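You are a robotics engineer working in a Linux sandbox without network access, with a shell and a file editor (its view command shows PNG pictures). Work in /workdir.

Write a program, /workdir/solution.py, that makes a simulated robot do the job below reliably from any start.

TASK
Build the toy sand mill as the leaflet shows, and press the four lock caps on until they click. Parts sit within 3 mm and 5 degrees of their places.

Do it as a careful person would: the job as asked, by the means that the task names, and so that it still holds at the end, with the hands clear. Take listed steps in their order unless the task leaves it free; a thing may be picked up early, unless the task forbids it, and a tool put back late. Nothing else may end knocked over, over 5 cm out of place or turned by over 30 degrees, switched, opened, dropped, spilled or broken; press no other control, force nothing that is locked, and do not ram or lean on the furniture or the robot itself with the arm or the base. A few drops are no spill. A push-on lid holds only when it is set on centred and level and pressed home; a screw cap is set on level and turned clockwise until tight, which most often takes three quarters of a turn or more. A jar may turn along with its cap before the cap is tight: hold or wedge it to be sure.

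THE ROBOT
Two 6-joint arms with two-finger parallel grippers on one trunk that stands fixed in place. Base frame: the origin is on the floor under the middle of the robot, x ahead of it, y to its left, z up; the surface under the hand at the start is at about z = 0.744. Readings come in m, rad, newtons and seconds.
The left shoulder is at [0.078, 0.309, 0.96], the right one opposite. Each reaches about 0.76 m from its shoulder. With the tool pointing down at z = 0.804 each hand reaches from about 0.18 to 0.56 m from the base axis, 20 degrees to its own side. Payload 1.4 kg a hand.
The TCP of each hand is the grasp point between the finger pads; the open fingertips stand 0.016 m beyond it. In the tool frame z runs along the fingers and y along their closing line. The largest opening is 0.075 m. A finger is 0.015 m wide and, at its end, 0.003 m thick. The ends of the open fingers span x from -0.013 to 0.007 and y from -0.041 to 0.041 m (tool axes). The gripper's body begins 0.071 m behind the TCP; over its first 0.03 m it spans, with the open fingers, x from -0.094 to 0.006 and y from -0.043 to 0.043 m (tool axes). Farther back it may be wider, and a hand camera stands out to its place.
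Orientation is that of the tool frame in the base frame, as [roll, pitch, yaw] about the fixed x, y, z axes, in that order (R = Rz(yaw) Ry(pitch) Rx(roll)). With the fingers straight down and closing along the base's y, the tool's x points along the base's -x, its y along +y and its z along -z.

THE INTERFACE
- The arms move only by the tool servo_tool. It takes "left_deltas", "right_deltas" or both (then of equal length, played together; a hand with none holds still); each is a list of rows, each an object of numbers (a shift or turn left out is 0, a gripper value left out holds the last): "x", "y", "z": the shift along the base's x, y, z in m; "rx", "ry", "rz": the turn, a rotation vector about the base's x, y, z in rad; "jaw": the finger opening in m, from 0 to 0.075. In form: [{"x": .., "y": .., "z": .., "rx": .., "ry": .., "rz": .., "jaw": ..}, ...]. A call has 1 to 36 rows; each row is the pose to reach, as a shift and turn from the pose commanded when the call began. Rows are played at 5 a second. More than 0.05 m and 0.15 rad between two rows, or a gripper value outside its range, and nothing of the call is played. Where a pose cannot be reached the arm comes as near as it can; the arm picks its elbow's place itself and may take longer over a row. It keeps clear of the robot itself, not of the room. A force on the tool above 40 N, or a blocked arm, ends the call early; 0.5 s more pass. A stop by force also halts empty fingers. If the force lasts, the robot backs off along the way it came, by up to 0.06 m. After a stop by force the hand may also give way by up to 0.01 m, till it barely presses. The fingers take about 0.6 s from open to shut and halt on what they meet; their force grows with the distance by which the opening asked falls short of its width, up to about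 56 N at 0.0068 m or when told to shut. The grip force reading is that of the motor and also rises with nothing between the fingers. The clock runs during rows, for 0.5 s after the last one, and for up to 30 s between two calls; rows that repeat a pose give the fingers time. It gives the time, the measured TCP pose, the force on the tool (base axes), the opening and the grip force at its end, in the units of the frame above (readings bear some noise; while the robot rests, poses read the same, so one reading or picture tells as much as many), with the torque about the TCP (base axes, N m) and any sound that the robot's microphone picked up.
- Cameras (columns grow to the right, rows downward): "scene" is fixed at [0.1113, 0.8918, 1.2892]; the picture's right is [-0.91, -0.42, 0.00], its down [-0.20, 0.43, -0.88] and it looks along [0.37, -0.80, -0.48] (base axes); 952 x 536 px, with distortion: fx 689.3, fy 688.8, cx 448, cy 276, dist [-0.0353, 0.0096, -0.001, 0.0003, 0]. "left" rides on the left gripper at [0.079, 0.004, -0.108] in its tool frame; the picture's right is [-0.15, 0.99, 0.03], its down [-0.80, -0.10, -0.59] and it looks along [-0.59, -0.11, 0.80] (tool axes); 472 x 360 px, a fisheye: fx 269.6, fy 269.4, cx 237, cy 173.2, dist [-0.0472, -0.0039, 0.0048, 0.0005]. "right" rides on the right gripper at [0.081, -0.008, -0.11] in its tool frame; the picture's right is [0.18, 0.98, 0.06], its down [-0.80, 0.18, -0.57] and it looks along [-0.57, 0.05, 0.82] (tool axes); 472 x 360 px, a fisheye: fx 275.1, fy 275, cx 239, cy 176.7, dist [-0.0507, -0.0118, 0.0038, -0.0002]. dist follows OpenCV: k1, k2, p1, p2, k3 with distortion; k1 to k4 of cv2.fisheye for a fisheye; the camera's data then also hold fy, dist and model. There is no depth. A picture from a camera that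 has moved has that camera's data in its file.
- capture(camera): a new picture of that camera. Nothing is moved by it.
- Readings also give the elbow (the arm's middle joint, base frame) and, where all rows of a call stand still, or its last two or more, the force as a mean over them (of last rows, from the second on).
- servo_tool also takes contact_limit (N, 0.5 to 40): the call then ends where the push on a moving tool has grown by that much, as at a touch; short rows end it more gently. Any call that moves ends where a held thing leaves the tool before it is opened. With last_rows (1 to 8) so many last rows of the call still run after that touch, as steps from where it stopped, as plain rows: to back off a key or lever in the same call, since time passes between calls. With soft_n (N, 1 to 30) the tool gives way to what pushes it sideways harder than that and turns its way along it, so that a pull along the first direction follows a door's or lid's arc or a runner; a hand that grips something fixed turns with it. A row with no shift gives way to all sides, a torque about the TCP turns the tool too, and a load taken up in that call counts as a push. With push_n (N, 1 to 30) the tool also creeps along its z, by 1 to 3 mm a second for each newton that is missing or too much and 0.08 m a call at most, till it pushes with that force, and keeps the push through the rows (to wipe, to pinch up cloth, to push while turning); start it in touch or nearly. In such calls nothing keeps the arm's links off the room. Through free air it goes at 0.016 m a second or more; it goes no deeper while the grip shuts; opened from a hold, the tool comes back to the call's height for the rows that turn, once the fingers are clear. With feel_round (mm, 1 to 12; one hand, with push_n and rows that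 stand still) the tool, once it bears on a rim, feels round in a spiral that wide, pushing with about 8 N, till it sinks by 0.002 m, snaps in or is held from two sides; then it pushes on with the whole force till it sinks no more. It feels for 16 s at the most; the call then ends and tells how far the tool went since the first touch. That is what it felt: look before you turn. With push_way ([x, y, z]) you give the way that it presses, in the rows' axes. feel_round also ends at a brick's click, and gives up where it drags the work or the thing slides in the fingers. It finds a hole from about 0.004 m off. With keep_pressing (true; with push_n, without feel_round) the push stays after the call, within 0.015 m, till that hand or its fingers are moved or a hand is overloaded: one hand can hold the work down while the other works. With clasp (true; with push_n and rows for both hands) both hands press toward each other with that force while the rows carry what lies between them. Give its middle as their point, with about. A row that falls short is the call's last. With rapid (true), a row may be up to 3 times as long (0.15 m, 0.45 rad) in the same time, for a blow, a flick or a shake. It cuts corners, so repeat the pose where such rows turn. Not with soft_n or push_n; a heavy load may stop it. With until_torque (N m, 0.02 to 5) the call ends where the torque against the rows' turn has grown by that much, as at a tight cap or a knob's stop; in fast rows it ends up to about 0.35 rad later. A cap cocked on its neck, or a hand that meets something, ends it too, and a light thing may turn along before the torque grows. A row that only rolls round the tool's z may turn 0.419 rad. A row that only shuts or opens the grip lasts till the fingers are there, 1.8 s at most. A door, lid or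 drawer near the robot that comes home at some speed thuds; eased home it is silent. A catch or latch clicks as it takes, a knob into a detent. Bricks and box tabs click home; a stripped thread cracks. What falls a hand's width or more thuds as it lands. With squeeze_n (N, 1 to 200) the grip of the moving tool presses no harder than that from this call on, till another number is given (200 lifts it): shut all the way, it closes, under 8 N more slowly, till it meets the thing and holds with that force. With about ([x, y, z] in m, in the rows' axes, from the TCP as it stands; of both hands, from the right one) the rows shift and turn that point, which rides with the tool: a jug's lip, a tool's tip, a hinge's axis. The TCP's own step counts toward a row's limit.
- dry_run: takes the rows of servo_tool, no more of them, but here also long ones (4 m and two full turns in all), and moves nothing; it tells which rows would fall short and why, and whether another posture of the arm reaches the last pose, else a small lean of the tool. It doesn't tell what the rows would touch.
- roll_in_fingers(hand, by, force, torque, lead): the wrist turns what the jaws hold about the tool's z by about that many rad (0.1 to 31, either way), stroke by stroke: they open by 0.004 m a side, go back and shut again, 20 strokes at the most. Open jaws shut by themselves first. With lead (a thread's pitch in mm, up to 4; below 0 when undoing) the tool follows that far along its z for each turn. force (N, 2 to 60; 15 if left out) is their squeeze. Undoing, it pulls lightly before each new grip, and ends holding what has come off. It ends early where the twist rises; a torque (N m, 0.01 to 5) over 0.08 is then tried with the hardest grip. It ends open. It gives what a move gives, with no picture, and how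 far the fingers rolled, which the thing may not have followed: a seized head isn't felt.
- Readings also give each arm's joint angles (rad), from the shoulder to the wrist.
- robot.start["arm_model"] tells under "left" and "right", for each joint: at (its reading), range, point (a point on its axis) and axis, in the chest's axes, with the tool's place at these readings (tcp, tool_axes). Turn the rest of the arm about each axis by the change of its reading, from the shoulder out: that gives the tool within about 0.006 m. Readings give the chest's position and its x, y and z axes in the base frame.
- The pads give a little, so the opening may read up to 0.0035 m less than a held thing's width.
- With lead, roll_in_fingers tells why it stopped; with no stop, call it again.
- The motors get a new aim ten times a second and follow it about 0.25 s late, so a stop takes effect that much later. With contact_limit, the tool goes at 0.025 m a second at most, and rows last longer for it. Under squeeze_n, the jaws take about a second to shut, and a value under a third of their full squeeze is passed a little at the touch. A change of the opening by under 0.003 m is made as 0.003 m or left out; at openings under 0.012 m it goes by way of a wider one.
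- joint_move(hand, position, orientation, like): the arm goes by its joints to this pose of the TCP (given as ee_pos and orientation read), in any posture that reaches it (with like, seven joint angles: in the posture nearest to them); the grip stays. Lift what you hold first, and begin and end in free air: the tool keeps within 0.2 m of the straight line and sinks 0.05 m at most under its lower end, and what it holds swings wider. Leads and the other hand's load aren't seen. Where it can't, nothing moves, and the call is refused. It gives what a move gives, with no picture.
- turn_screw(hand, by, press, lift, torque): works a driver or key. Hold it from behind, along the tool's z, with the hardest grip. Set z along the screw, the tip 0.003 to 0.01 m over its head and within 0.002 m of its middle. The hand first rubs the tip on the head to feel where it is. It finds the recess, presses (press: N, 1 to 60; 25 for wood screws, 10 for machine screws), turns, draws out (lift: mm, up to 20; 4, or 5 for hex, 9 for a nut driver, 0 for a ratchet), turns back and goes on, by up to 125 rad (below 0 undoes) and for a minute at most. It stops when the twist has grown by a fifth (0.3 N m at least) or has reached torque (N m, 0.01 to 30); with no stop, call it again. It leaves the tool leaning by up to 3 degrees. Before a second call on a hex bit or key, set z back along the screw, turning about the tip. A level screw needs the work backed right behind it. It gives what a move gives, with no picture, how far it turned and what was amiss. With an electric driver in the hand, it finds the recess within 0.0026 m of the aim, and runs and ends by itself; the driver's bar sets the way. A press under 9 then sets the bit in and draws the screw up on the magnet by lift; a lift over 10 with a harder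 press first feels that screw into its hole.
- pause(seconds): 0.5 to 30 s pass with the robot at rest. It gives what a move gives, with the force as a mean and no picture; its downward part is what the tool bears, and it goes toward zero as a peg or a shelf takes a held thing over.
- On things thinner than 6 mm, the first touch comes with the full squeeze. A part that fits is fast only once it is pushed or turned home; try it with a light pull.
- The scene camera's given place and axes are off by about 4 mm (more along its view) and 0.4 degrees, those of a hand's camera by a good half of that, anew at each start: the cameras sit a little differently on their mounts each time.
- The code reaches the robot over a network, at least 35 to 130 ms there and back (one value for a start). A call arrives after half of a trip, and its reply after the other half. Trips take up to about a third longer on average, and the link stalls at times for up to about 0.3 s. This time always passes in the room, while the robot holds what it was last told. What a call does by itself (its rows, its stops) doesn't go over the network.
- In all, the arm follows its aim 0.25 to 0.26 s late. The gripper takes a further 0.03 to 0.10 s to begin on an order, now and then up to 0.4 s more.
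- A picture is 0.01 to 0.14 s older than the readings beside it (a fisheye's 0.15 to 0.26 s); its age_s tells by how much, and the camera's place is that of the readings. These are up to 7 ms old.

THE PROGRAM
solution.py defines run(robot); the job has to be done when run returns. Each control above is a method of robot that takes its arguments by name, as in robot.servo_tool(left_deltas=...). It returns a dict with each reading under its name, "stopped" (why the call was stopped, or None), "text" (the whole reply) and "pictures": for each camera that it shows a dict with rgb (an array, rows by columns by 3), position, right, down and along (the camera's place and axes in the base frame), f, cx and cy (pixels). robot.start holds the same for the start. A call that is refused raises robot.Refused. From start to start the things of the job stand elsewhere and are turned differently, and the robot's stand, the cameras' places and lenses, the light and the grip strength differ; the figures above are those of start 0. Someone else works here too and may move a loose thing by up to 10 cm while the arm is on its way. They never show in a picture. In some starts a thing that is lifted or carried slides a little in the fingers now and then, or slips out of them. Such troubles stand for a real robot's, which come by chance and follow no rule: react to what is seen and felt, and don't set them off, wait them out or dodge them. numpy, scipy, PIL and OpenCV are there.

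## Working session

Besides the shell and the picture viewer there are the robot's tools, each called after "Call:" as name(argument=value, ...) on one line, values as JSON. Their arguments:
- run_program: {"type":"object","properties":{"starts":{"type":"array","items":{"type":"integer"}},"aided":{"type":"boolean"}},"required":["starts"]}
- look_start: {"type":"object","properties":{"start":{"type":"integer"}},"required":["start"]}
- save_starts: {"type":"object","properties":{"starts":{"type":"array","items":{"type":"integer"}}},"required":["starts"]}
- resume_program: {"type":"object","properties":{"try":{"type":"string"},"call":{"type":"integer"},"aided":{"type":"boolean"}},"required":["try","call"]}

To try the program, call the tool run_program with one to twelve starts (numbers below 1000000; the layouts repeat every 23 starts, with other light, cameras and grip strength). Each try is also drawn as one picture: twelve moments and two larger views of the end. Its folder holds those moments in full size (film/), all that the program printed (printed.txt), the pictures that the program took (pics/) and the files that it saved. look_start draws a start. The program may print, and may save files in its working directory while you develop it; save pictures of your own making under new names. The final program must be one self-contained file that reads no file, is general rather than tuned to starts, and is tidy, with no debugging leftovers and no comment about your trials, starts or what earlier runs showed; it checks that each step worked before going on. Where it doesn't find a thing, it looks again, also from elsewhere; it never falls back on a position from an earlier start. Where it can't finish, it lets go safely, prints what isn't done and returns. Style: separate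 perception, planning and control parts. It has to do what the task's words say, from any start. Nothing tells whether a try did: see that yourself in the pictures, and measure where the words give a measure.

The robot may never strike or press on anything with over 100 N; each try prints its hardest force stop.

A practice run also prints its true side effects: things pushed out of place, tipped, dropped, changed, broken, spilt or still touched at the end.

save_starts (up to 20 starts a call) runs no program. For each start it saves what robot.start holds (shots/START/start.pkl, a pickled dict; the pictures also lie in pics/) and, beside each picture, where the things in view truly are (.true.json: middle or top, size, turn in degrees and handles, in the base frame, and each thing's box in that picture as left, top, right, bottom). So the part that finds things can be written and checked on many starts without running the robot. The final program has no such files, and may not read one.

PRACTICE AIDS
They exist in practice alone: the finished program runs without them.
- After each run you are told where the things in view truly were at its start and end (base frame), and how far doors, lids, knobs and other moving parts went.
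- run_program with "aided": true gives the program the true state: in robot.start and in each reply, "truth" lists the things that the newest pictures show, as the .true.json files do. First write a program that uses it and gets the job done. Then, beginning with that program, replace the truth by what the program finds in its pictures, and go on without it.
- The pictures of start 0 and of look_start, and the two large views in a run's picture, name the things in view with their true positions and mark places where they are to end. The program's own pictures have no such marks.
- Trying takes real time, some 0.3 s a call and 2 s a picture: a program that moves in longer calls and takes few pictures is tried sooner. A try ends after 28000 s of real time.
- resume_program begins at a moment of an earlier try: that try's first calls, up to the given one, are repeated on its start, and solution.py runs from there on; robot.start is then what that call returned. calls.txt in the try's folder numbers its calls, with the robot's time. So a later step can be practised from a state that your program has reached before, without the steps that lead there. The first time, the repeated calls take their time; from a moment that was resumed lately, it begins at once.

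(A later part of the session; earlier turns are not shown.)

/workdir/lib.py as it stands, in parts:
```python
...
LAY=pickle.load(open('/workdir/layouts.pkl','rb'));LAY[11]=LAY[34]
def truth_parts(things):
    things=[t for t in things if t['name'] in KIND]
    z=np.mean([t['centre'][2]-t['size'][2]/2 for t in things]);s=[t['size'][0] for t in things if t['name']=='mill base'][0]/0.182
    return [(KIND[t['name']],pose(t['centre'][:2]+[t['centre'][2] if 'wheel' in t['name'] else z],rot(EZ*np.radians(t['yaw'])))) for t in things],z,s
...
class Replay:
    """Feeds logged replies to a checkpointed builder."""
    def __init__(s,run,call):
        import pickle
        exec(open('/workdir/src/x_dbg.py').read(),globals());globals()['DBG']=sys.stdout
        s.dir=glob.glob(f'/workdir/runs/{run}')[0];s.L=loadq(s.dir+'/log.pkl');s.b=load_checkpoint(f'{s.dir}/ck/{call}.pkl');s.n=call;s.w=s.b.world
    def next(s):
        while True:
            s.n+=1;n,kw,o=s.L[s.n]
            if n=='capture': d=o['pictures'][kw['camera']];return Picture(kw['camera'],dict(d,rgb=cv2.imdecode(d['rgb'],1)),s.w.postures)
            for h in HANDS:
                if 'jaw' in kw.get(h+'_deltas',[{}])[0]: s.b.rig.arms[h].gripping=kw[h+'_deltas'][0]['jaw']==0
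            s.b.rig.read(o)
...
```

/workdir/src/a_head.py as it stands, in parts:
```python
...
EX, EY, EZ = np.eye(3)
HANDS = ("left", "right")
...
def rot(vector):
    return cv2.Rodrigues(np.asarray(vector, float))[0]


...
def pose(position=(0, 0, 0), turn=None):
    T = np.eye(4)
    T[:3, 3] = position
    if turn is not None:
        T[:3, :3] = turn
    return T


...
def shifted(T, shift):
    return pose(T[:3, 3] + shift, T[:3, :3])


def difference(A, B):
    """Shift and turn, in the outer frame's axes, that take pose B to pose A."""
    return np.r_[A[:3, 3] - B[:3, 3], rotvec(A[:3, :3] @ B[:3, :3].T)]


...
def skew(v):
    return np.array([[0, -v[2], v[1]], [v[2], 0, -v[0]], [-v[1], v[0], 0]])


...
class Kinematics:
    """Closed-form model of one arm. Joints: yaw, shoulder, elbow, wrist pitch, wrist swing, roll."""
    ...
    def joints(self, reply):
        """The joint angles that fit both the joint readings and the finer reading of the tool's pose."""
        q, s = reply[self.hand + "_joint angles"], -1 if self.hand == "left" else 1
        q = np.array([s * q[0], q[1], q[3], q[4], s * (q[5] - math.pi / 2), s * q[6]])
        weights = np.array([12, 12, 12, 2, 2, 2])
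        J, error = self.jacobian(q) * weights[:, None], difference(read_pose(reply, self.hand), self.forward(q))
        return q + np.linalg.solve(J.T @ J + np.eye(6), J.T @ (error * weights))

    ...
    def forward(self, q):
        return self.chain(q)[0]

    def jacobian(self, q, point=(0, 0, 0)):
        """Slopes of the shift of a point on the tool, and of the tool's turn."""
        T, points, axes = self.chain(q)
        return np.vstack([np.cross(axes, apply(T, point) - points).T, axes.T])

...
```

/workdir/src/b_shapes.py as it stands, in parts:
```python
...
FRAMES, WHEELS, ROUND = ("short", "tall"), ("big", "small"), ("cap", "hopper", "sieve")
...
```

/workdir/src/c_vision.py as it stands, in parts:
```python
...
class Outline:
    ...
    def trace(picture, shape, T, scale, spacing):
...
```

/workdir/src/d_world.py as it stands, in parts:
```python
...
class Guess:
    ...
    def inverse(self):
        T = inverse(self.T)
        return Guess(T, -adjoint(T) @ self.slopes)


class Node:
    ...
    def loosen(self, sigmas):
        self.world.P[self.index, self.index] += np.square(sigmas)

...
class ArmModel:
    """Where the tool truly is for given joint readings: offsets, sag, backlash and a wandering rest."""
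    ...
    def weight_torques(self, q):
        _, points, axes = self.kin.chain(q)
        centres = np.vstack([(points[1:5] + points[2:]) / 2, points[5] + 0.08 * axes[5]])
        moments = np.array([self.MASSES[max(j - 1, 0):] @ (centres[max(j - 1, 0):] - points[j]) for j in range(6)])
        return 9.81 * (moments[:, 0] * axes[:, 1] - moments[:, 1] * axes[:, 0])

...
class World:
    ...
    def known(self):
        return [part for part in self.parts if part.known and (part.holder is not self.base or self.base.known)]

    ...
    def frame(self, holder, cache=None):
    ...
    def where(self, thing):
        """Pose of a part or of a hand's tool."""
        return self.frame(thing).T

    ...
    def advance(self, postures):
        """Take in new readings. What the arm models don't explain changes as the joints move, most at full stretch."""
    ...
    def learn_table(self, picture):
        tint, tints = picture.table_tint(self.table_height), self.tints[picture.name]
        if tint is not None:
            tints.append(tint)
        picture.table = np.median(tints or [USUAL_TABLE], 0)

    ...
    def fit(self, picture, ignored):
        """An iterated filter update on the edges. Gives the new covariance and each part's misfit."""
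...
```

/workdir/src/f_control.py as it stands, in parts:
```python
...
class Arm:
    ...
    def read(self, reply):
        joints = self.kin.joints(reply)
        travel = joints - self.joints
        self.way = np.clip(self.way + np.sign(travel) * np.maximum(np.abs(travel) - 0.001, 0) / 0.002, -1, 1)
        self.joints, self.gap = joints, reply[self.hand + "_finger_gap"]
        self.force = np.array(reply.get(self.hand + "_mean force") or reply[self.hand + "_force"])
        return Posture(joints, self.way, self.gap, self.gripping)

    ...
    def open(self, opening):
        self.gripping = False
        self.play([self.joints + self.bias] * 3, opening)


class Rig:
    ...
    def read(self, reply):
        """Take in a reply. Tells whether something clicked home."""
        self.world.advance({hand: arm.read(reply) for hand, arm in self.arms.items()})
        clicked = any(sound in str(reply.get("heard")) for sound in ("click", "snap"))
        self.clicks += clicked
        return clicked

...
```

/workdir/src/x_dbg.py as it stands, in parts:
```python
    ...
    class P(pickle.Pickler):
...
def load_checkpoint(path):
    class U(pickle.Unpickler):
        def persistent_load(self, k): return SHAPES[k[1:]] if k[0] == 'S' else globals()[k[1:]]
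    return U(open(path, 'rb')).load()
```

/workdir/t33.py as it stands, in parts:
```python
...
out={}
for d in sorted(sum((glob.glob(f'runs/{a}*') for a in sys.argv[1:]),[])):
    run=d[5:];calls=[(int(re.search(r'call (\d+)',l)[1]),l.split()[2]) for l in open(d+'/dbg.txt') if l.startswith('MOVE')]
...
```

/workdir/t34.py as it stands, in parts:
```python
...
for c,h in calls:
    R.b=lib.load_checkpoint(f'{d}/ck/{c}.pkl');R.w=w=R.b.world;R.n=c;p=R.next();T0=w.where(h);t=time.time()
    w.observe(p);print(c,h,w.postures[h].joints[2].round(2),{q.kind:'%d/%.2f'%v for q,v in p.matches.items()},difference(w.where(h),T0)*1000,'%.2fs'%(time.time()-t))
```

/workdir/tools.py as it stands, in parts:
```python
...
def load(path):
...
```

View /workdir/v/a.jpg

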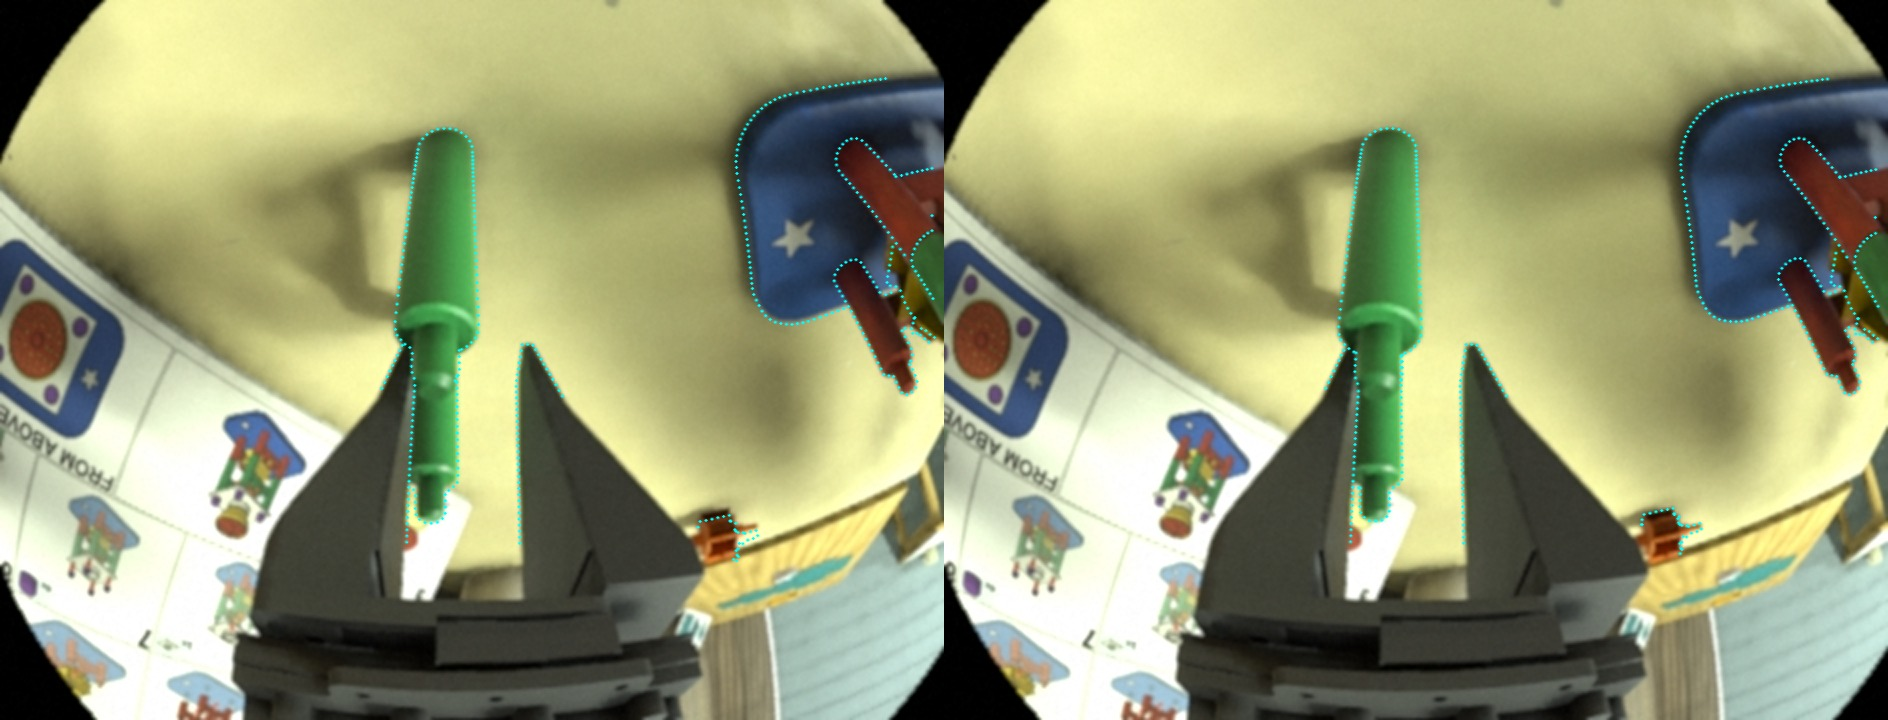

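```bash
cd /workdir; cat cal.py | head -60; cat > t35.py <<'EOF'
from lib import *
import lib
np.set_printoptions(precision=0,suppress=True,linewidth=220)
exec(open('/workdir/src/x_dbg.py').read(),lib.__dict__);np.set_printoptions(precision=0,suppress=True,linewidth=220)
for d in sorted(sum((glob.glob(f'runs/{a}*') for a in sys.argv[1:]),[])):
    cks=sorted(int(os.path.basename(f)[:-4]) for f in glob.glob(d+'/ck/*.pkl'))
    for h in HANDS:
      s=''
      for c in (cks[1],cks[-1]):
        w=lib.load_checkpoint(f'{d}/ck/{c}.pkl').world;a=w.arms[h];sd=np.sqrt(np.diag(w.P))*1000
        s+=' | %s %s ±%s'%(w.x[a.terms[:6]]*1000,w.x[a.stand.index[:5]]*1000,sd[[a.terms[2],a.stand.index[0],a.stand.index[1]]])
      print(d[5:],h[0],s.replace('.',''))
EOF
python3 t35.py 010 011
```

```text
from dev import *
import dev, time
from scipy import sparse
dev.LAM=float(os.environ.get('LAM',0.25)); dev.PIXOFF=float(os.environ.get('PIX',0))
def nominal(k):
    if k=='deck': return [0.03,0.03,0.2,1]
    if k not in HUES: return [0,0,0.3,-1]
    a=np.radians(HUES[k]);s=0.5 if k=='cap' else 0.68
    return [s*np.cos(a),s*np.sin(a),0.3 if k in('base','tall','cap','short','sieve') else 0.2,0]
def bodies(run,v):
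    B=[(k,inverse(v['C'])@T,run['s']) for k,T in run['parts']]
    if v['cam']!='scene': B+=hand_bodies(run['M'][v['cam']],v['gap'])
    return B
def measure(run,v,reach,kinds=None,spacing=3,learn=False):
    pic=Picture(v['p']);B=bodies(run,v)
    ol=Outline(pic,B,[i for i,b in enumerate(B) if kinds is None or b[0] in kinds],spacing)
    ol.keep((ol.body<14)|((ol.local[:,2]>-0.02)&((ol.local[:,2]>-0.008)|(ol.local[:,0]<-0.01))))
    tints=np.array([nominal(b[0]) for b in B])
    if learn and len(ol.body):
        c=chroma(pic.sample((ol.pixel-ol.normal*2.5)[None])[0])
        for i in set(ol.body):
            m=np.median(c[ol.body==i],0)
            if np.linalg.norm(m-tints[i,:2])<tints[i,2]*1.2: tints[i,:2]=m
    d,w=find_edges(pic,ol,tints[ol.body],np.full(len(ol.body),float(reach)))
    e=ol.pixel+ol.normal*d[:,None];r0=pic.rays(e)
    m=unit(np.cross(pic.rays(e+np.c_[-ol.normal[:,1],ol.normal[:,0]]*.5),r0))*pic.focal[0]/np.linalg.norm(ol.point,axis=1)[:,None]
    return pic,B,ol,d,w,m
def fit_cam(run,v,sched):
    for reach,kinds in sched:
        pic,B,ol,d,w,m=measure(run,v,reach,kinds,4)
        if len(d)<10: return 0
        X=apply(v['C'],ol.point)
        for it in range(4):
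            P=apply(inverse(v['C']),X);r=(m*P).sum(1);mw=m@v['C'][:3,:3].T
            J=-np.c_[mw,np.cross(X-v['C'][:3,3],mw)];ww=w/(1+(r/(reach/4))**2)/(reach/2)**2/10
            pr=np.diag(1/np.array([.01]*3+[.06]*3)**2)
            v['C']=moved(v['C'],-np.linalg.solve(J.T*ww@J+pr,J.T@(ww*r)+pr@difference(v['C'],v['C0'])))
    return (w*(np.abs(r)<1)).mean()
def setup(names):
    runs=[]
    for name,lay in names:
        parts,z,s=truth_parts(LAY[lay]);run=dict(parts=parts,parts0=list(parts),z=z,s=s,s0=s,M={},views=[],name=name)
        L=load(name)
        for n,kw,o in L:
            if n!='capture' and 'left_ee_pos' in o: last=o
            for c,p in o['pictures'].items():
                if c=='scene' and (n=='start' or any(v['cam']=='scene' for v in run['views'])): continue
                pic=Picture(p);v=dict(cam=c,p=p,C=pic.stated,C0=pic.stated,o={k:x for k,x in last.items() if k not in('pictures','truth','text')})
                if c!='scene':
                    run['M'].setdefault(c,inverse(readpose(last,c))@pic.stated);v['gap']=last[c+'_finger_gap']
                K=['base','tall','short','cap','sieve','hopper']
                v['q']=fit_cam(run,v,[(30,K),(20,K),(12,K),(8,K),(4,K),(3,K)])
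                if v['q']>0.6: run['views'].append(v)
                else: print('drop',name,c,round(v['q'],2))
        run['M0']=dict(run['M']);runs.append(run)
    return runs
names=[k for k in D if k not in('g3z','g3t','g4z','g2z','di','dr','dh','cfz')]
def adjust(runs,its,fitdims=True):
  for it in range(its):
    base={k:np.vstack(v[0]+v[1]) for k,v in raw_shapes(D).items()}
010_start1 l  | [-3 13 11 43 -0 33] [ 13  -3   1   2 -22] ±[5 1 1] | [-5 19  1 48 -2 33] [ 12  -4  -1  -0 -22] ±[2 1 1]
010_start1 r  | [ -2  -5  -1 -14 -24   4] [ -3  -4  -1  -3 -10] ±[5 1 1] | [ -7   2  10 -29 -27  -2] [ -4  -4   1  -3 -14] ±[1 1 1]
010_start11 l  | [ -3   8   5  35 -13  72] [ 12  -9   2   3 -17] ±[5 2 1] | [ -2   7   4  37 -12  70] [ 13  -9   2   2 -16] ±[5 1 1]
010_start11 r  | [ 23  10  -1  57  55 -61] [ 18  -2   0   2 -15] ±[5 1 1] | [ 24  10   1  55  55 -60] [ 18  -2  -0   2 -12] ±[2 1 1]
010_start16 l  | [-24  -6  14 107   7  -5] [46 -6  1  7 -2] ±[5 1 1] | [-40  13 -21 142  13 -20] [ 40  -5 -10  13 -11] ±[2 1 1]
010_start16 r  | [-12  -2  -7 -49 -19 -59] [ -0 -11   3   2  -8] ±[5 1 1] | [-16  -7  46 -93 -20 -65] [  3 -10   8   6 -13] ±[1 1 1]
010_start17 l  | [ 14  14   4  52  60 -13] [ 24   6   1   4 -11] ±[5 1 1] | [ 17  18 -11  60  58  -9] [ 23   2  -1   3 -11] ±[2 1 1]
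010_start17 r  | [-11  -2  -2  -9 -29 -13] [ 6 -4  1 -4 -5] ±[5 1 1] | [-12   1   3 -15 -27 -13] [ 7 -3  1 -2 -9] ±[2 1 1]
010_start19 l  | [  3  -0   1 -21  -4  24] [ -3  -2  -1   2 -13] ±[5 1 1] | [  2   8   5 -28  -6  25] [ -4  -2  -0  -2 -16] ±[2 1 1]
010_start19 r  | [  4   4  -3 -47  -5  19] [ -7  -4  -1  -6 -16] ±[5 1 1] | [  5   4  25 -72  -4  18] [ -4   1   3  -4 -20] ±[3 1 1]
010_start2 l  | [-1  3  6 43 12 73] [  7  -3  -1   4 -12] ±[5 1 1] | [ -2  14 -18  57  14  73] [  4  -3  -2   2 -12] ±[1 1 1]
010_start2 r  | [ -4   3  11  42  -5 -19] [  7  -0   0  -3 -10] ±[5 2 1] | [ -4   6 -14  63  -7 -16] [ 4 -4 -5 -4 -8] ±[2 1 1]
010_start5 l  | [ 15   9   6  30  30 -62] [ 13   2   1   4 -12] ±[5 1 1] | [ 16  10   2  32  29 -61] [ 12   1  -1   4 -13] ±[2 1 1]
010_start5 r  | [  8  -6  -4 -37   5  33] [-2 -5 -2 -2 -9] ±[5 1 1] | [ 10  -5  17 -59   6  33] [ -1  -2   1  -2 -13] ±[2 1 1]
010_start8 l  | [ -3   7   7  43 -28  60] [  2   1   0   0 -16] ±[5 1 1] | [ -1  10   4  46 -24  63] [  3  -2   0  -0 -18] ±[2 1 1]
010_start8 r  | [ 8  5  7 38 20 -5] [  2   4   2   0 -10] ±[5 1 1] | [ 7  9 -6 50 21 -8] [  2   5  -1   1 -12] ±[2 1 1]
011_start12 l  | [-16   4  -3  -2 -28 -32] [ 1  2  3  2 -9] ±[5 1 1] | [-18   3   2  -4 -34 -33] [  3   0   5  -1 -13] ±[2 1 1]
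011_start12 r  | [-12  -2  -4 -24 -18 -14] [ -7  -1   2  -5 -10] ±[5 1 1] | [-11   5   1 -30 -14 -13] [ -7   3   6  -2 -15] ±[2 1 1]
011_start13 l  | [-21   6   4   1 -44  16] [ -5  -5  -4   3 -21] ±[5 1 1] | [-20  14  13  -9 -46  18] [ -4  -3  -2   0 -24] ±[2 1 1]
011_start13 r  | [ -8  -3   5 -16 -22 -15] [-10  -5  -1  -4  -5] ±[5 2 2] | [ -6  -6   8 -15 -19 -13] [-8  0 -1 -0 -5] ±[5 1 1]
011_start14 l  | [ 2 12  5 11 27 -7] [  5   0  -4   6 -24] ±[5 1 1] | [ 4 18 -3 16 28 -6] [  4   1  -4   4 -25] ±[2 1 1]
011_start14 r  | [ -7   2   8  27  -4 -29] [  6  -4  -2  -1 -14] ±[5 2 2] | [ -2   1  19  21  -3 -27] [  9   2  -3   1 -18] ±[4 1 1]
011_start15 l  | [ 11   3  -3 -47  38 -17] [-11   6   2   4 -15] ±[5 1 1] | [  7   2  22 -73  39 -18] [-12   6   6   2 -17] ±[2 1 1]
011_start15 r  | [  3  -5  -5 -23 -26  -7] [-3  3  0 -6 -7] ±[5 1 1] | [ -3   1   7 -35 -25 -13] [ -5   3   1  -4 -11] ±[2 1 1]
011_start18 l  | [ -7   2   4  35 -18 -29] [ 9  1  1 -3 -8] ±[5 1 1] | [ -7   6   3  33 -14 -27] [  8   2   0  -4 -11] ±[2 1 1]
011_start18 r  | [-11   0  -1 -11 -55  -6] [ -3  -4   0  -4 -11] ±[5 1 1] | [-12   3  -0 -11 -55  -7] [ -4  -1   0  -5 -14] ±[2 1 1]
011_start20 l  | [ -3   4   2 -12 -16  16] [ -2   7   3  -2 -13] ±[5 1 1] | [ -1  10   2 -18 -13  19] [ -3   6   2  -1 -16] ±[2 1 1]
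011_start20 r  | [ -1  -3   1  15 -19  44] [ 7  4  1 -0 -6] ±[5 1 1] | [ -3   1  14   5 -20  42] [ 8  8  3  0 -9] ±[2 1 1]
011_start21 l  | [-1 17  5 -3  1 10] [ -1   2  -0   4 -20] ±[5 1 1] | [-1 12  2  1 -0 10] [ -0  -1  -3   2 -20] ±[2 1 1]
011_start21 r  | [ -1   7   5 -25 -11 -84] [ -4   1  -0  -3 -11] ±[5 1 1] | [ -2   9  13 -31 -11 -85] [ -4   3   1  -3 -14] ±[2 1 1]
011_start22 l  | [ -6   5  -0   7 -12 -33] [ -5   4   1   1 -21] ±[5 1 1] | [ -6   7   7  -5  -9 -33] [ -5   4   1  -0 -21] ±[3 1 1]
011_start22 r  | [ 8  3 11 84 30 16] [ 15   6   0  -3 -14] ±[5 1 1] | [ 2  9 18 78 32 11] [ 14   8   2  -1 -13] ±[5 1 1]/workdir/t35.py:10: RuntimeWarning: invalid value encountered in sqrt
  w=lib.load_checkpoint(f'{d}/ck/{c}.pkl').world;a=w.arms[h];sd=np.sqrt(np.diag(w.P))*1000
```

```bash
cd /workdir && cat > t33.py <<'EOF'
from lib import *
import re,lib
# true tool poses (fitted with a loose stand), in the true frame
out={}
def gauge(w,things):
    parts,z,s=truth_parts(things);A=[];B=[]
    for p in w.known():
        if p.holder is not None or p.kind in WHEELS: continue
        T=w.where(p);c=[t for k,t in parts if k==p.kind and np.linalg.norm(t[:2,3]-T[:2,3])<0.03]
        if c: t=min(c,key=lambda t:np.linalg.norm(t[:3,3]-T[:3,3]));A.append(complex(*T[:2,3]));B.append(complex(*t[:2,3]))
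    c=np.polyfit(A,B,1);k=abs(c[0]);R=rot(EZ*np.angle(c[0]));z0=w.table_height
    print('gauge',np.round((np.mean(B)-np.mean(A))*1000,1),'z %.1f k %.4f yaw %.1f res %.1f'%((z-z0)*1000,k,np.angle(c[0])*1000,np.abs(np.polyval(c,A)-B).max()*1000))
    return lambda T:pose(k*R@(T[:3,3]-z0*EZ)+[c[1].real,c[1].imag,z],R@T[:3,:3])
for d in sorted(sum((glob.glob(f'runs/{a}') for a in sys.argv[2:]),[])):
    run=d[5:];cks=sorted(int(os.path.basename(f)[:-4]) for f in glob.glob(d+'/ck/*.pkl'))
    R=Replay(run,cks[0]);w1=lib.load_checkpoint(f'{d}/ck/{cks[1]}.pkl').world;print(run,end=' ');G=gauge(w1,LAY[int(run.split('start')[1])%23]);last={h:np.zeros(6) for h in HANDS}
    while True:
        try: p=R.next()
        except IndexError: break
        h=p.name
        if h=='scene' or np.abs(p.postures[h].joints-last[h]).max()<0.05: continue
        last[h]=p.postures[h].joints
        c=max(cks[1],max(k for k in cks if k<R.n));w=lib.load_checkpoint(f'{d}/ck/{c}.pkl').world;a=w.arms[h];w.advance(p.postures);T0=w.where(h)
        for k in range(2):
            a.stand.loosen([0.008]*3+[0.008]*3);w.P[a.wander,a.wander]+=(4*a.WANDER)**2;w.learn_table(p);P=w.fit(p,[])[0]
        m=np.array([v for v in p.matches.values() if v[1]>0.6]).reshape(-1,2)
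        q,lag=w.postures[h][:2];g=w.frame(h);g2=w.frame(w.base).inverse()@g;S=g2.slopes@P@g2.slopes.T
        if m[:,0].sum()>80: out.setdefault((run,h),[]).append((q,lag,G(g.T),a.kin.forward(q),G(T0),R.n,np.sqrt(np.trace(S[3:,3:])),a.kin.origin))
pickle.dump(out,open(sys.argv[1],'wb'))
EOF
python3 t33.py /tmp/C0.pkl '010_*' > /tmp/a.txt 2>&1 & python3 t33.py /tmp/C1.pkl '011_*' >/tmp/b.txt 2>&1; wait; cat /tmp/a.txt /tmp/b.txt
cat > t36.py <<'EOF'
from lib import *
np.set_printoptions(precision=2,suppress=True,linewidth=220)
C={**pickle.load(open('/tmp/C0.pkl','rb')),**pickle.load(open('/tmp/C1.pkl','rb'))}
for key in [('010_start16','left'),('011_start22','right')]:
    print(key)
    for q,lag,T,F,T0,n,sd,o in C[key][:26]:
        e=difference(T,F);Y=rot(EZ*q[0]);print(n,q,(e[:3]@Y*1000).round(),(e[3:]@Y*1000).round(),'%.0f'%(sd*1000))
EOF
python3 t36.py
```

```text
010_start1 gauge (-1+2j) z -3.3 k 1.0027 yaw -0.1 res 0.6
010_start11 gauge (-6.2+4.5j) z -3.5 k 0.9990 yaw -5.9 res 1.3
010_start16 gauge (-15.3+15.6j) z -4.7 k 1.0026 yaw 8.5 res 0.9
010_start17 gauge (-12.9+3j) z 1.1 k 0.9917 yaw 4.8 res 0.9
010_start19 gauge (-5.1-0.2j) z -0.8 k 0.9986 yaw -4.4 res 0.7
010_start2 gauge (4.6+3.2j) z -2.4 k 1.0025 yaw 4.0 res 0.6
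010_start5 gauge (-6.8+0.7j) z -0.6 k 0.9970 yaw -8.1 res 0.6
010_start8 gauge (6.9-5.3j) z -1.4 k 0.9957 yaw -1.5 res 0.8
011_start12 gauge (-3.5+1.6j) z -3.0 k 0.9961 yaw 5.5 res 1.1
011_start13 gauge (4.4+3.5j) z 2.3 k 0.9981 yaw 4.5 res 1.4
011_start14 gauge (-3.5+5j) z 2.3 k 0.9943 yaw 4.0 res 1.0
011_start15 gauge (-1.3-4j) z -5.5 k 1.0033 yaw -0.8 res 0.8
011_start18 gauge (-0.5-0.6j) z -2.5 k 1.0000 yaw -1.5 res 0.7
011_start20 gauge (-2.5-9.5j) z -4.0 k 1.0006 yaw -4.1 res 0.7
011_start21 gauge (-0.7-1j) z 3.5 k 0.9962 yaw -0.2 res 0.7
011_start22 gauge (6-3.7j) z -5.9 k 1.0039 yaw 2.4 res 0.8
('010_start16', 'left')
3 [-0.1   0.03  1.78  1.24  0.01 -0.  ] [-3.  5. -1.] [  3. 114.  -9.] 5
5 [-0.75  0.07  1.73  1.18 -0.    0.  ] [-14.  18.  -3.] [ -2. 117.  -6.] 5
7 [-0.65  0.19  1.68  0.68 -0.   -0.  ] [-11.  13. -16.] [  1. 122. -15.] 4
9 [-0.1   0.12  1.77  0.66  0.02  0.03] [ -3.   0. -16.] [  2. 120. -16.] 4
11 [ 0.5   0.13  1.72  0.8  -0.   -0.  ] [ -4. -16. -11.] [ -2. 117. -18.] 6
27 [-0.54  0.95  1.13  0.44 -0.19 -0.35] [-13.   3. -16.] [  2. 124. -21.] 4
29 [-0.52  1.05  1.14  0.35 -0.19 -0.33] [-15.  -0. -16.] [ -0. 127. -22.] 4
38 [-0.51  0.94  1.19  0.36  0.01  0.03] [-13.   4. -20.] [  1. 132. -22.] 5
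85 [-0.07  0.36  2.08  0.23 -0.06 -0.16] [ -3.   1. -12.] [  1. 113.  -9.] 4
87 [-0.07  0.47  2.15  0.07 -0.06 -0.17] [ -4.   2. -11.] [  2. 115. -10.] 4
94 [-0.06  0.39  2.12  0.18 -0.05 -0.16] [ -3.  -1. -14.] [  1. 115. -12.] 4
100 [-0.64  0.49  1.9   0.44 -0.29 -0.99] [-11.  13. -13.] [  2. 122. -13.] 3
135 [-0.33  0.65  1.59  0.68  0.15  0.97] [-8.  9. -6.] [  4. 116.  -6.] 4
137 [-0.33  0.73  1.65  0.54  0.15  0.96] [-8. 10. -6.] [  5. 117.  -8.] 4
141 [-0.32  0.68  1.62  0.63  0.15  0.98] [-7.  6. -9.] [  5. 113. -15.] 5
147 [-0.56  0.56  1.78  0.58 -0.14 -0.93] [-11.  12.  -9.] [  4. 121. -14.] 4
211 [-0.32  0.57  1.6   0.35 -0.16 -0.29] [ -5.   3. -16.] [ -0. 120. -16.] 3
213 [-0.31  0.65  1.67  0.21 -0.16 -0.28] [ -5.   2. -15.] [ -1. 120. -14.] 4
217 [-0.31  0.6   1.63  0.32 -0.16 -0.29] [ -5.   3. -18.] [  1. 122. -13.] 4
220 [-0.65  0.85  0.89  0.79  0.13  0.24] [-16.   3. -20.] [  3. 134. -18.] 4
226 [-0.63  0.84  0.99  0.67  0.14  0.25] [-15.   4. -21.] [  3. 131. -17.] 4
232 [-0.62  0.88  0.84  0.81  0.14  0.24] [-17.  -1. -17.] [  4. 126. -19.] 4
235 [0.16 0.73 1.45 0.5  0.01 0.03] [-11. -11.  -9.] [ -5. 112. -17.] 6
237 [0.15 0.8  1.5  0.37 0.02 0.04] [-11.  -9.  -9.] [ -1. 118. -11.] 6
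244 [0.16 0.75 1.47 0.45 0.03 0.05] [ -7. -15. -41.] [ 10. 131. -46.] 8
250 [-0.56  0.44  1.91  0.43  0.25  0.79] [ -9.  14. -12.] [ -3. 127. -19.] 5
('011_start22', 'right')
14 [ 0.1   0.03  1.78  1.23 -0.01  0.03] [-1. -3. -0.] [-34.  84. -13.] 4
16 [ 0.75  0.07  1.74  1.2  -0.    0.  ] [ -6. -15.  -2.] [-37.  90. -12.] 4
18 [ 0.65  0.19  1.68  0.67  0.01 -0.01] [ -6. -11. -12.] [-28.  92. -18.] 4
20 [ 0.1   0.11  1.77  0.66 -0.01  0.  ] [ -2.  -1. -12.] [-22.  89. -15.] 5
22 [-0.5   0.13  1.72  0.8   0.   -0.02] [-7. 13. -9.] [-18.  88. -17.] 9
74 [-0.2   0.88  1.11  0.9  -0.03 -0.02] [-8.  3. -6.] [-21.  90. -16.] 6
76 [-0.21  0.96  1.13  0.81 -0.04 -0.02] [-8.  5. -5.] [-23.  94. -13.] 6
83 [0.99 0.94 0.95 1.1  0.09 1.1 ] [-10. -19.  -9.] [-42.  99.  -5.] 3
88 [0.98 0.93 1.02 1.01 0.09 1.1 ] [-10. -19. -11.] [-42. 101.  -9.] 3
100 [0.98 0.93 0.93 1.12 0.08 1.09] [-10. -18. -11.] [-44. 101.  -9.] 3
131 [ 0.62  1.24  0.47  0.99 -0.13 -0.27] [-21. -12. -14.] [-26. 107. -31.] 4
155 [ 0.62  1.3   0.45  0.99 -0.11 -0.26] [-22. -13. -15.] [-30. 110. -28.] 4
```

```bash
cd /workdir && cat > t37.py <<'EOF'
from lib import *
from scipy.optimize import least_squares
np.set_printoptions(precision=1,suppress=True,linewidth=220)
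C={**pickle.load(open('/tmp/C0.pkl','rb')),**pickle.load(open('/tmp/C1.pkl','rb'))}
K=Kinematics.__new__(Kinematics);A=ArmModel.__new__(ArmModel);A.kin=K
D={}
for key,rows in C.items():
    K.origin=rows[0][7];rows=[r for r in rows if r[6]<0.0065 and np.linalg.norm(difference(r[2],r[4])[:3])<0.02]
    D[key]=[(r[0],r[1],r[2],K.jacobian(r[0]),A.weight_torques(r[0]),K.origin,r[5]) for r in rows]
W=np.array([1/0.0012]*3+[1/0.004]*3)
def fit(key,lam,wr,mode='dls',show=False):
    rows=D[key];K.origin=rows[0][5];x=np.zeros(6+3+3+3+6)
    sig=np.r_[[0.1]*6,[0.03]*3,[0.002]*3,[0.0015]*3,[0.002]*6]
    for it in range(4):
        H=np.diag(1/sig**2);g=-x/sig**2;tot=(x/sig)@(x/sig);E=[]
        for q,lag,T,J,tq,_,n in rows:
            M=np.zeros((6,len(x)));M[:,:6]=np.eye(6);M[[1,2,3],[9,10,11]]=tq[1:4]-[6,5,0];M[:,15:]=np.diag(lag);S=np.zeros((6,len(x)));S[:3,12:15]=np.eye(3)
            if mode=='stand': S[:3,6:9]=np.eye(3)
            elif mode=='dls':
                Jw=J*np.array([1,1,1,wr,wr,wr])[:,None];M[:,6:9]=(Jw.T@np.linalg.inv(Jw@Jw.T+lam**2*np.eye(6)))[:,:3]
            elif mode=='true':
                qt=K.inverse(T);Jw=K.jacobian(qt)*np.array([1,1,1,wr,wr,wr])[:,None];M[:,6:9]=(Jw.T@np.linalg.inv(Jw@Jw.T+lam**2*np.eye(6)))[:,:3]
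            qq=q+M@x;e=(difference(T,K.forward(qq))-S@x)*W;G=(K.jacobian(qq)@M+S)*W[:,None];w=1/(1+e@e/25)
            H+=w*G.T@G;g+=w*G.T@e;tot+=25*np.log(1+e@e/25);E.append(e/W*1000)
        x=x+np.linalg.solve(H,g)
    return tot,x,np.array(E)
if __name__=='__main__':
  print('n',sum(map(len,D.values())),'stand',sum(fit(k,0,0,'stand')[0] for k in D))
  for mode in ('dls','true'):
    for wr in (0.15,0.3,1):
        print(mode,wr,[(lam,round(sum(fit(k,lam,wr,mode)[0] for k in D))) for lam in (0.01,0.02,0.03,0.05)])
EOF
time python3 t37.py
```

```text
n 1346 stand 9177.977616391368
dls 0.15 [(0.01, 9076), (0.02, 9213), (0.03, 9225), (0.05, 9219)]
dls 0.3 [(0.01, 8846), (0.02, 8949), (0.03, 8997), (0.05, 9028)]
dls 1 [(0.01, 8802), (0.02, 8763), (0.03, 8789), (0.05, 8881)]
true 0.15 [(0.01, 9187), (0.02, 9205), (0.03, 9194), (0.05, 9194)]
true 0.3 [(0.01, 8875), (0.02, 8963), (0.03, 8956), (0.05, 8966)]
true 1 [(0.01, 8788), (0.02, 8715), (0.03, 8714), (0.05, 8797)]
real	0m36.852s
user	0m36.407s
sys	0m0.067s
```

```bash
cd /workdir && cat > t38.py <<'EOF'
from t37 import *
print('none',sum(fit(k,0,0,'none')[0] for k in D))
for key in [('010_start16','left'),('011_start22','right')]:
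    tot,x,E=fit(key,0.025,1,'true');E2=fit(key,0,0,'stand')[2];print(key,x*1000)
    for (q,lag,T,J,tq,o,n),e,e2 in list(zip(D[key],E,E2))[:22]: print(n,(q*100).astype(int),((K.inverse(T)-q)*1000).astype(int),e.round().astype(int),e2.round().astype(int))
for key in D:
    tot,x,E=fit(key,0.025,1,'true');st=pickle.load(open(f'runs/{key[0]}/log.pkl','rb'))[2];k=Kinematics(key[1],st);q0=k.joints(st)
    print(key[0][9:],key[1][0],len(E),'%.0f/%.0f'%(tot,fit(key,0,0,'stand')[0]),(x[:6]*1000).astype(int),x[6:9]*1000,difference(k.forward(q0+x[:6]),k.forward(q0))[:3]*1000+x[6:9]*1000+x[12:15]*1000,x[9:12]*1000)
EOF
python3 t38.py
```

```text
none 10278.98628780428
('010_start16', 'left') [-39.8  14.4 -27.5 129.9 -10.2 -20.9  20.4  13.2  -5.3   0.2   3.8   4.6   0.   -0.   -0.6  -0.2  -1.9   0.1   0.3  -0.7  -0.4]
3 [ -9   3 177 123   0   0] [ 14  93 -80 101  -3  23] [ 3  0 -3 -9 -5 11] [ 3 -1 -2 -9 -4 10]
5 [-75   7 173 118   0   0] [ 60  58 -43 102   4  65] [ 7  1 -3 -9  8 13] [ 8  0 -3 -7  9 12]
7 [-65  19 167  67   0   0] [ 36  66 -61 116  22  45] [ 8  2 -2  0 -2  2] [ 8  1 -2  1  0  2]
9 [ -9  11 177  65   1   2] [  2  94 -86 112   7  16] [ 3  0 -2  0 -7  0] [ 3  0 -2  0 -6 -1]
11 [ 50  13 171  80   0   0] [-42  90 -92 119  -6 -23] [ 0 -5 -1 -2 -6 -1] [ 0 -4 -1 -2 -6 -1]
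27 [-54  95 113  44 -19 -34] [   7   75 -124  167   12   25] [ 2  3  2  4  2 -4] [ 2  3  2  4  2 -4]
29 [-52 105 113  34 -19 -33] [   1   72 -124  175   11   19] [-1  1  2  4  7 -4] [-1  1  2  4  7 -4]
38 [-51  94 119  36   1   2] [   9   89 -142  184   16   26] [ 3  3  0  2  3 -6] [ 4  3  1  2  3 -6]
85 [ -6  36 208  22  -5 -16] [   3   86 -102  128    4   12] [ 0  2 -2 -2 -3  8] [ 0  1 -2 -2 -3  8]
87 [ -6  46 214   6  -5 -16] [   5   79 -107  142    4   14] [-2  2 -1 -1  1  7] [-2  2 -1 -1  2  7]
94 [ -5  39 212  18  -4 -15] [  -2   92 -104  126    2    9] [ 0 -1 -3 -3 -5  4] [ 0 -1 -3 -3 -4  4]
100 [-63  48 189  44 -28 -98] [ 33  73 -78 113   8  47] [ 5  3 -3 -1  9  5] [ 5  3 -3  0 10  5]
135 [-32  65 159  67  14  96] [  19   83 -123  161    0   26] [ 4  6  0 -6 -2 11] [ 4  5  0 -6 -2 11]
137 [-32  73 165  53  14  95] [  20   79 -127  169   -1   29] [ 3  6  0 -5  0 10] [ 3  6  0 -5  0 10]
141 [-32  68 162  63  15  97] [  12   88 -121  150   -1   28] [ 4  2 -2 -8 -8  3] [ 4  2 -2 -8 -8  2]
147 [-56  55 178  58 -13 -93] [ 28  73 -90 131   1  43] [ 5  4 -2 -3  6  4] [ 5  3 -2 -3  6  4]
211 [-31  56 159  35 -16 -28] [   9   86 -120  150   13   22] [3 3 0 1 1 1] [4 2 0 1 1 1]
213 [-30  64 166  21 -16 -27] [   7   82 -123  158   11   18] [2 3 0 1 2 3] [3 2 1 1 2 3]
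217 [-30  60 162  31 -15 -29] [   7   90 -119  147    9   18] [ 3  2 -1  0 -1  3] [ 4  2 -1  0 -1  3]
220 [-65  85  88  78  12  23] [   5   94 -139  181    9   21] [ 3  0 -3  5  5 -2] [ 3  0 -3  5  4 -2]
226 [-62  84  98  67  13  24] [   7   90 -130  173   10   22] [ 4  1 -1  2 -1 -1] [ 4  0 -1  2 -2 -1]
232 [-61  88  83  81  14  24] [  -1   80 -125  173    5   16] [ 0 -2  1  2 -2 -3] [ 0 -2  0  1 -3 -3]
('011_start22', 'right') [ 5.1 -8.2 49.2 48.2 36.7 12.  22.6  4.6  7.   1.8  0.7  1.  -1.3 -0.8 -0.3 -1.8 -1.9 -0.4 -0.1  1.2 -1.5]
14 [ 10   3 177 123  -1   2] [  6  72 -66  77  34  17] [ 2  0  0  1 -3 -3] [ 2  1  0  0 -3 -4]
16 [ 75   6 173 119   0   0] [-30  60 -51  80  36 -21] [ 0  0 -1 -2  2  2] [ 0  1 -1 -2  2  0]
18 [ 64  18 168  67   1  -1] [-13  59 -55  87  26 -11] [-2  1 -1 -2 -1  6] [-2  1 -1 -1  0  6]
20 [  9  11 177  66   0   0] [  8  70 -65  84  30   8] [ 0  0  0  4 -4  5] [ 1  1  0  3 -3  4]
74 [-20  88 111  89  -3  -1] [  13   77 -121  133   25   24] [ -1  -1   1   9 -11   1] [ -1   1   2   8 -10  -1]
76 [-20  95 112  80  -3  -2] [  17   81 -137  149   27   25] [ 0 -1  1  8 -6  0] [ 0  1  2  7 -6 -1]
83 [ 99  93  95 110   9 109] [ -23   88 -136  144   41  -22] [-1  1 -1 -5 -3  6] [ 0  0  0 -4 -3  5]
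88 [ 97  93 102 101   9 110] [ -23   86 -127  138   40  -20] [ 2  0 -1 -4 -5 -1] [ 2 -1 -1 -4 -4 -1]
100 [ 97  93  92 112   7 108] [ -21   96 -143  145   43  -17] [ 1  0 -1 -6 -8  2] [ 2 -1 -1 -8 -9  1]
131 [ 62 124  47  99 -12 -26] [ -12   67 -100  139   31    6] [-2 -1  2 -3  7 -9] [-12  -9   0  -2   4 -11]
155 [ 62 129  44  98 -11 -26] [-12  63 -87 132  34   3] [ 0 -1  0 -7  7 -7] [-11  -9  -1  -6   4  -9]
1 l 32 227/304 [ -5  -9   8  43 -10  34] [13.1 -1.4 -0.6] [ 0.2 -4.6  1.8] [1.6 1.7 2.6]
1 r 56 291/283 [ -7  -6   6 -27 -19  -3] [-3.2  1.4  2.5] [-1.8  1.   0.2] [1.  0.9 1.7]
11 l 3 8/8 [ -8   1  44 -11 -14  76] [ 7.1 -3.  11.6] [1.8 6.1 0.5] [1.2 1.  0.6]
11 r 75 379/421 [ 16 -11   8  54  54 -60] [16.9  6.3 -1.7] [-1.8 -1.7  1.4] [0.9 0.4 2.8]
16 l 47 925/911 [-39  14 -27 129 -10 -20] [20.4 13.2 -5.3] [ 3.  -5.2  3.6] [0.2 3.8 4.6]
16 r 91 1111/1138 [ -7  -9  14 -77 -19 -63] [-13.4   0.9   7.5] [ -4.2 -11.4   2.3] [1.9 2.  1.6]
17 l 51 394/545 [20 -2 15 43 54 -9] [14.9 -0.7  4.2] [ 1.4 -9.9  2.6] [0.5 5.1 4.4]
17 r 38 198/196 [ -5 -13  14 -20 -22 -15] [-1.6 -0.7  4.4] [-2.8 -0.4  3.4] [0.8 4.3 4.4]
19 l 70 334/323 [ -1 -21  11 -25 -10  26] [-1.8 -1.1  0.8] [-2.1  0.6  2.4] [1.3 1.8 2.5]
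19 r 17 150/149 [  2  -9  20 -73   9  13] [-14.    0.9   5.5] [-3.7  6.1  0.5] [2.  2.3 1.1]
2 l 75 374/447 [  3 -10  -1  53   9  75] [11.7 -1.9 -4. ] [-1.   4.7  1.8] [ 1.2 -1.   2.7]
2 r 22 91/148 [ -6  -4   1  54  -1 -23] [11.   3.  -1.1] [ 0.9 -7.7  1.9] [1. 1. 2.]
5 l 62 312/326 [  7 -10  10  33  23 -59] [ 8.9  4.2 -1. ] [-0.4 -4.4  0.4] [0.9 0.6 2. ]
5 r 19 93/85 [  4 -17  18 -59  11  33] [-10.3   1.6   3.3] [-2.2  4.2  1.1] [1.7 3.3 1.7]
8 l 56 294/289 [  0  -6   8  41 -28  64] [10.2 -7.4  1.5] [2.9 6.2 2.7] [0.5 2.7 3.5]
8 r 31 109/111 [  7 -10   5  45  24  -8] [10.1  0.6 -0.6] [-0.5 -7.8  2.1] [0.9 3.  1.8]
12 l 43 216/215 [-11 -10   6  -8 -35 -31] [-1.3 -1.4  3. ] [-2.2 -0.   4.3] [0.5 2.6 2.2]
12 r 52 239/241 [ -5  -5   5 -35  -6 -17] [-8.3  3.4  6.1] [-2.2  2.4  3.8] [1.  4.6 0.2]
13 l 50 389/389 [-15 -24  22  -6 -47  17] [ 2.4 -1.6  0.3] [-1.8  3.7  0.5] [1.1 1.  0.2]
13 r 4 13/13 [ -5 -10 -19  12 -17 -17] [-3.8 -0.5 -5.5] [-4.2  0.   3.1] [1.6 1.4 1.1]
14 l 81 689/704 [  6 -25  13  16  19  -4] [ 7.3  2.4 -2.1] [-3.9  1.7  0.9] [1.4 1.3 4.2]
14 r 8 42/42 [ 14 -23  43   4   5 -16] [9.8 0.4 4.7] [-1.3  5.4  2. ] [0.5 1.8 0.7]
15 l 68 530/496 [  2 -16  23 -75  30 -19] [-9.4  3.   3.7] [-0.4  8.1 -0.3] [1.6 2.2 2.7]
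15 r 21 105/101 [ -5  -5  -1 -29 -19 -19] [-9.3  0.5 -1. ] [-3.   3.2 -0.3] [1.3 2.6 1.4]
18 l 73 306/314 [ -5 -12   3  38 -15 -26] [ 8.7 -0.1 -1.8] [-0.2  6.2  2. ] [1.  0.7 2.4]
18 r 15 59/58 [ -9  -6  -3 -10 -43  -7] [-5.7 -2.9 -1.2] [-0.9 -1.1 -0.3] [1.1 2.7 1.6]
20 l 35 106/105 [ -4  -9  11 -24 -16  20] [-3.4 -1.7  1.5] [-0.6 -0.7  0.4] [0.9 1.5 0.9]
20 r 36 121/122 [ -4  -6  11   5 -16  41] [ 3.7 -1.7  0.6] [-0.7 -0.3  0.9] [0.8 0.7 1.8]
21 l 54 303/304 [ 0 -5  3  0 -8 13] [-1. -3.  2.] [-3.  -1.6  2.9] [0.5 3.2 1.4]
21 r 28 126/129 [ -3  -4  20 -35  -3 -89] [-4.6  3.6  7.3] [-1.5  0.2  2.1] [0.8 3.8 0.2]
22 l 22 103/103 [ -1 -12   6  -2 -16 -30] [-0.4 -0.6 -2. ] [-0.   0.6 -0.1] [0.4 0.4 2.3]
22 r 11 74/157 [ 5 -8 49 48 36 12] [22.6  4.6  7. ] [-0.1 -8.6  1.2] [1.8 0.7 1. ]
```

```bash
cd /workdir && cat > t39.py <<'EOF'
from lib import *
import lib
exec(open('/workdir/src/x_dbg.py').read(),lib.__dict__)
np.set_printoptions(precision=1,suppress=True,linewidth=220)
C={**pickle.load(open('/tmp/C0.pkl','rb')),**pickle.load(open('/tmp/C1.pkl','rb'))}
K=Kinematics.__new__(Kinematics);A=ArmModel.__new__(ArmModel);A.kin=K
D={}
for key,rows in C.items():
    d='runs/'+key[0];cks=sorted(int(os.path.basename(f)[:-4]) for f in glob.glob(d+'/ck/*.pkl'))[1:];drift={cks[0]:np.zeros(3)};ws=[lib.load_checkpoint(f'{d}/ck/{c}.pkl').world for c in cks]
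    for a,b,wa,wb in zip(cks,cks[1:],ws,ws[1:]):
        m=[(wb.where(q)-wa.where(p))[:3,3] for p,q in zip(wa.parts,wb.parts) if p.holder is None and q.holder is None and p.known and q.known]
        drift[b]=drift[a]+np.median(m,0)
    K.origin=rows[0][7];rows=[r for r in rows if r[6]<0.0065 and np.linalg.norm(difference(r[2],r[4])[:3])<0.02]
    D[key]=[(r[0],r[1],shifted(r[2],-drift[max([cks[0]]+[k for k in cks if k<r[5]])]),K.jacobian(r[0]),A.weight_torques(r[0]),K.origin,r[5]) for r in rows]
W=np.array([1/0.0012]*3+[1/0.004]*3)
def fit(key,lam,n=1,mode='dls',extra=0):
    rows=D[key];K.origin=rows[0][5];x=np.zeros(6+3+3+3+6+3+6)
    sig=np.r_[[0.1]*6,[0.03]*3,[0.002]*3,[0.0015]*3,[0.002]*6,[0.015 if extra&1 else 1e-6]*3,[0.006 if extra&2 else 1e-6]*6]
    for it in range(3):
        H=np.diag(1/sig**2);g=-x/sig**2;tot=(x/sig)@(x/sig);E=[]
        for q,lag,T,J,tq,_,_ in rows:
            M=np.zeros((6,len(x)));M[:,:6]=np.eye(6);M[[1,2,3],[9,10,11]]=tq[1:4]-[6,5,0];M[:,15:21]=np.diag(lag);S=np.zeros((6,len(x)));S[:3,12:15]=np.eye(3)
            S[3:,21:24]=np.eye(3);S[:3,21:24]=-skew(T[:3,3]-K.origin);M[:,24:]=np.diag(q-[0,.4,1.4,1,0,0])
            if mode=='stand': S[:3,6:9]=np.eye(3)
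            else:
                Jw=J if mode=='dls' else K.jacobian(K.inverse(T)) if mode=='true' else K.jacobian((K.inverse(T)+q)/2)
                u,s,vt=np.linalg.svd(Jw);M[:,6:9]=(vt.T*((1-(lam**2/(s*s+lam**2))**n)/s)@u.T)[:,:3]
            qq=q+M@x;e=(difference(T,K.forward(qq))-S@x)*W;G=(K.jacobian(qq)@M+S)*W[:,None];w=1/(1+e@e/25) if it else 1
            H+=w*G.T@G;g+=w*G.T@e;tot+=25*np.log(1+e@e/25);E.append(e/W*1000)
        x=x+np.linalg.solve(H,g)
    return tot,x,np.array(E)
if __name__=='__main__':
  print('n',sum(map(len,D.values())),'stand',[round(sum(fit(k,0,0,'stand',e)[0] for k in D)) for e in range(4)])
  for mode in ('dls','true','mid'):
    for n in (1,3):
        print(mode,n,[(lam,round(sum(fit(k,lam*n**.5,n,mode,3)[0] for k in D))) for lam in (0.015,0.025,0.035,0.05,0.07)])
  X=np.array([fit(k,0.03,1,'dls',3)[1] for k in D if len(D[k])>25])*1000;print(X.mean(0),X.std(0),sep='\n')
EOF
time python3 t39.py
```

```text
n 1346 stand [12145, 9847, 11086, 8999]
dls 1 [(0.015, 8612), (0.025, 8573), (0.035, 8590), (0.05, 8685), (0.07, 8844)]
dls 3 [(0.015, 8667), (0.025, 8627), (0.035, 8609), (0.05, 8636), (0.07, 8769)]
true 1 [(0.015, 15314), (0.025, 10442), (0.035, 12513), (0.05, 16657), (0.07, 18207)]
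true 3 [(0.015, 15504), (0.025, 10412), (0.035, 12982), (0.05, 17251), (0.07, 18889)]
mid 1 [(0.015, 13112), (0.025, 11878), (0.035, 9749), (0.05, 8955), (0.07, 10277)]
mid 3 [(0.015, 13170), (0.025, 12365), (0.035, 10740), (0.05, 8669), (0.07, 10185)]
[ -1.4   7.2   6.8   8.7  -1.1  -6.5   3.4   0.4  -0.8   0.4   1.1   1.5  -1.   -0.2  -0.2  -2.1  -0.8  -0.1  -0.9  -1.3  -1.1   0.6 -15.9  -0.7   0.9   1.6  -3.7  -3.8  -6.9  -1. ]
[11.4  5.9  6.8 46.8 27.4 39.8 10.1  3.5  2.9  0.7  1.2  1.   1.1  0.7  0.5  0.6  0.4  0.5  0.5  0.5  0.3  3.4  4.7  2.2  3.7  4.5  3.4  2.2  4.8  1.4]
real	0m46.031s
user	0m44.366s
sys	0m0.475s
```

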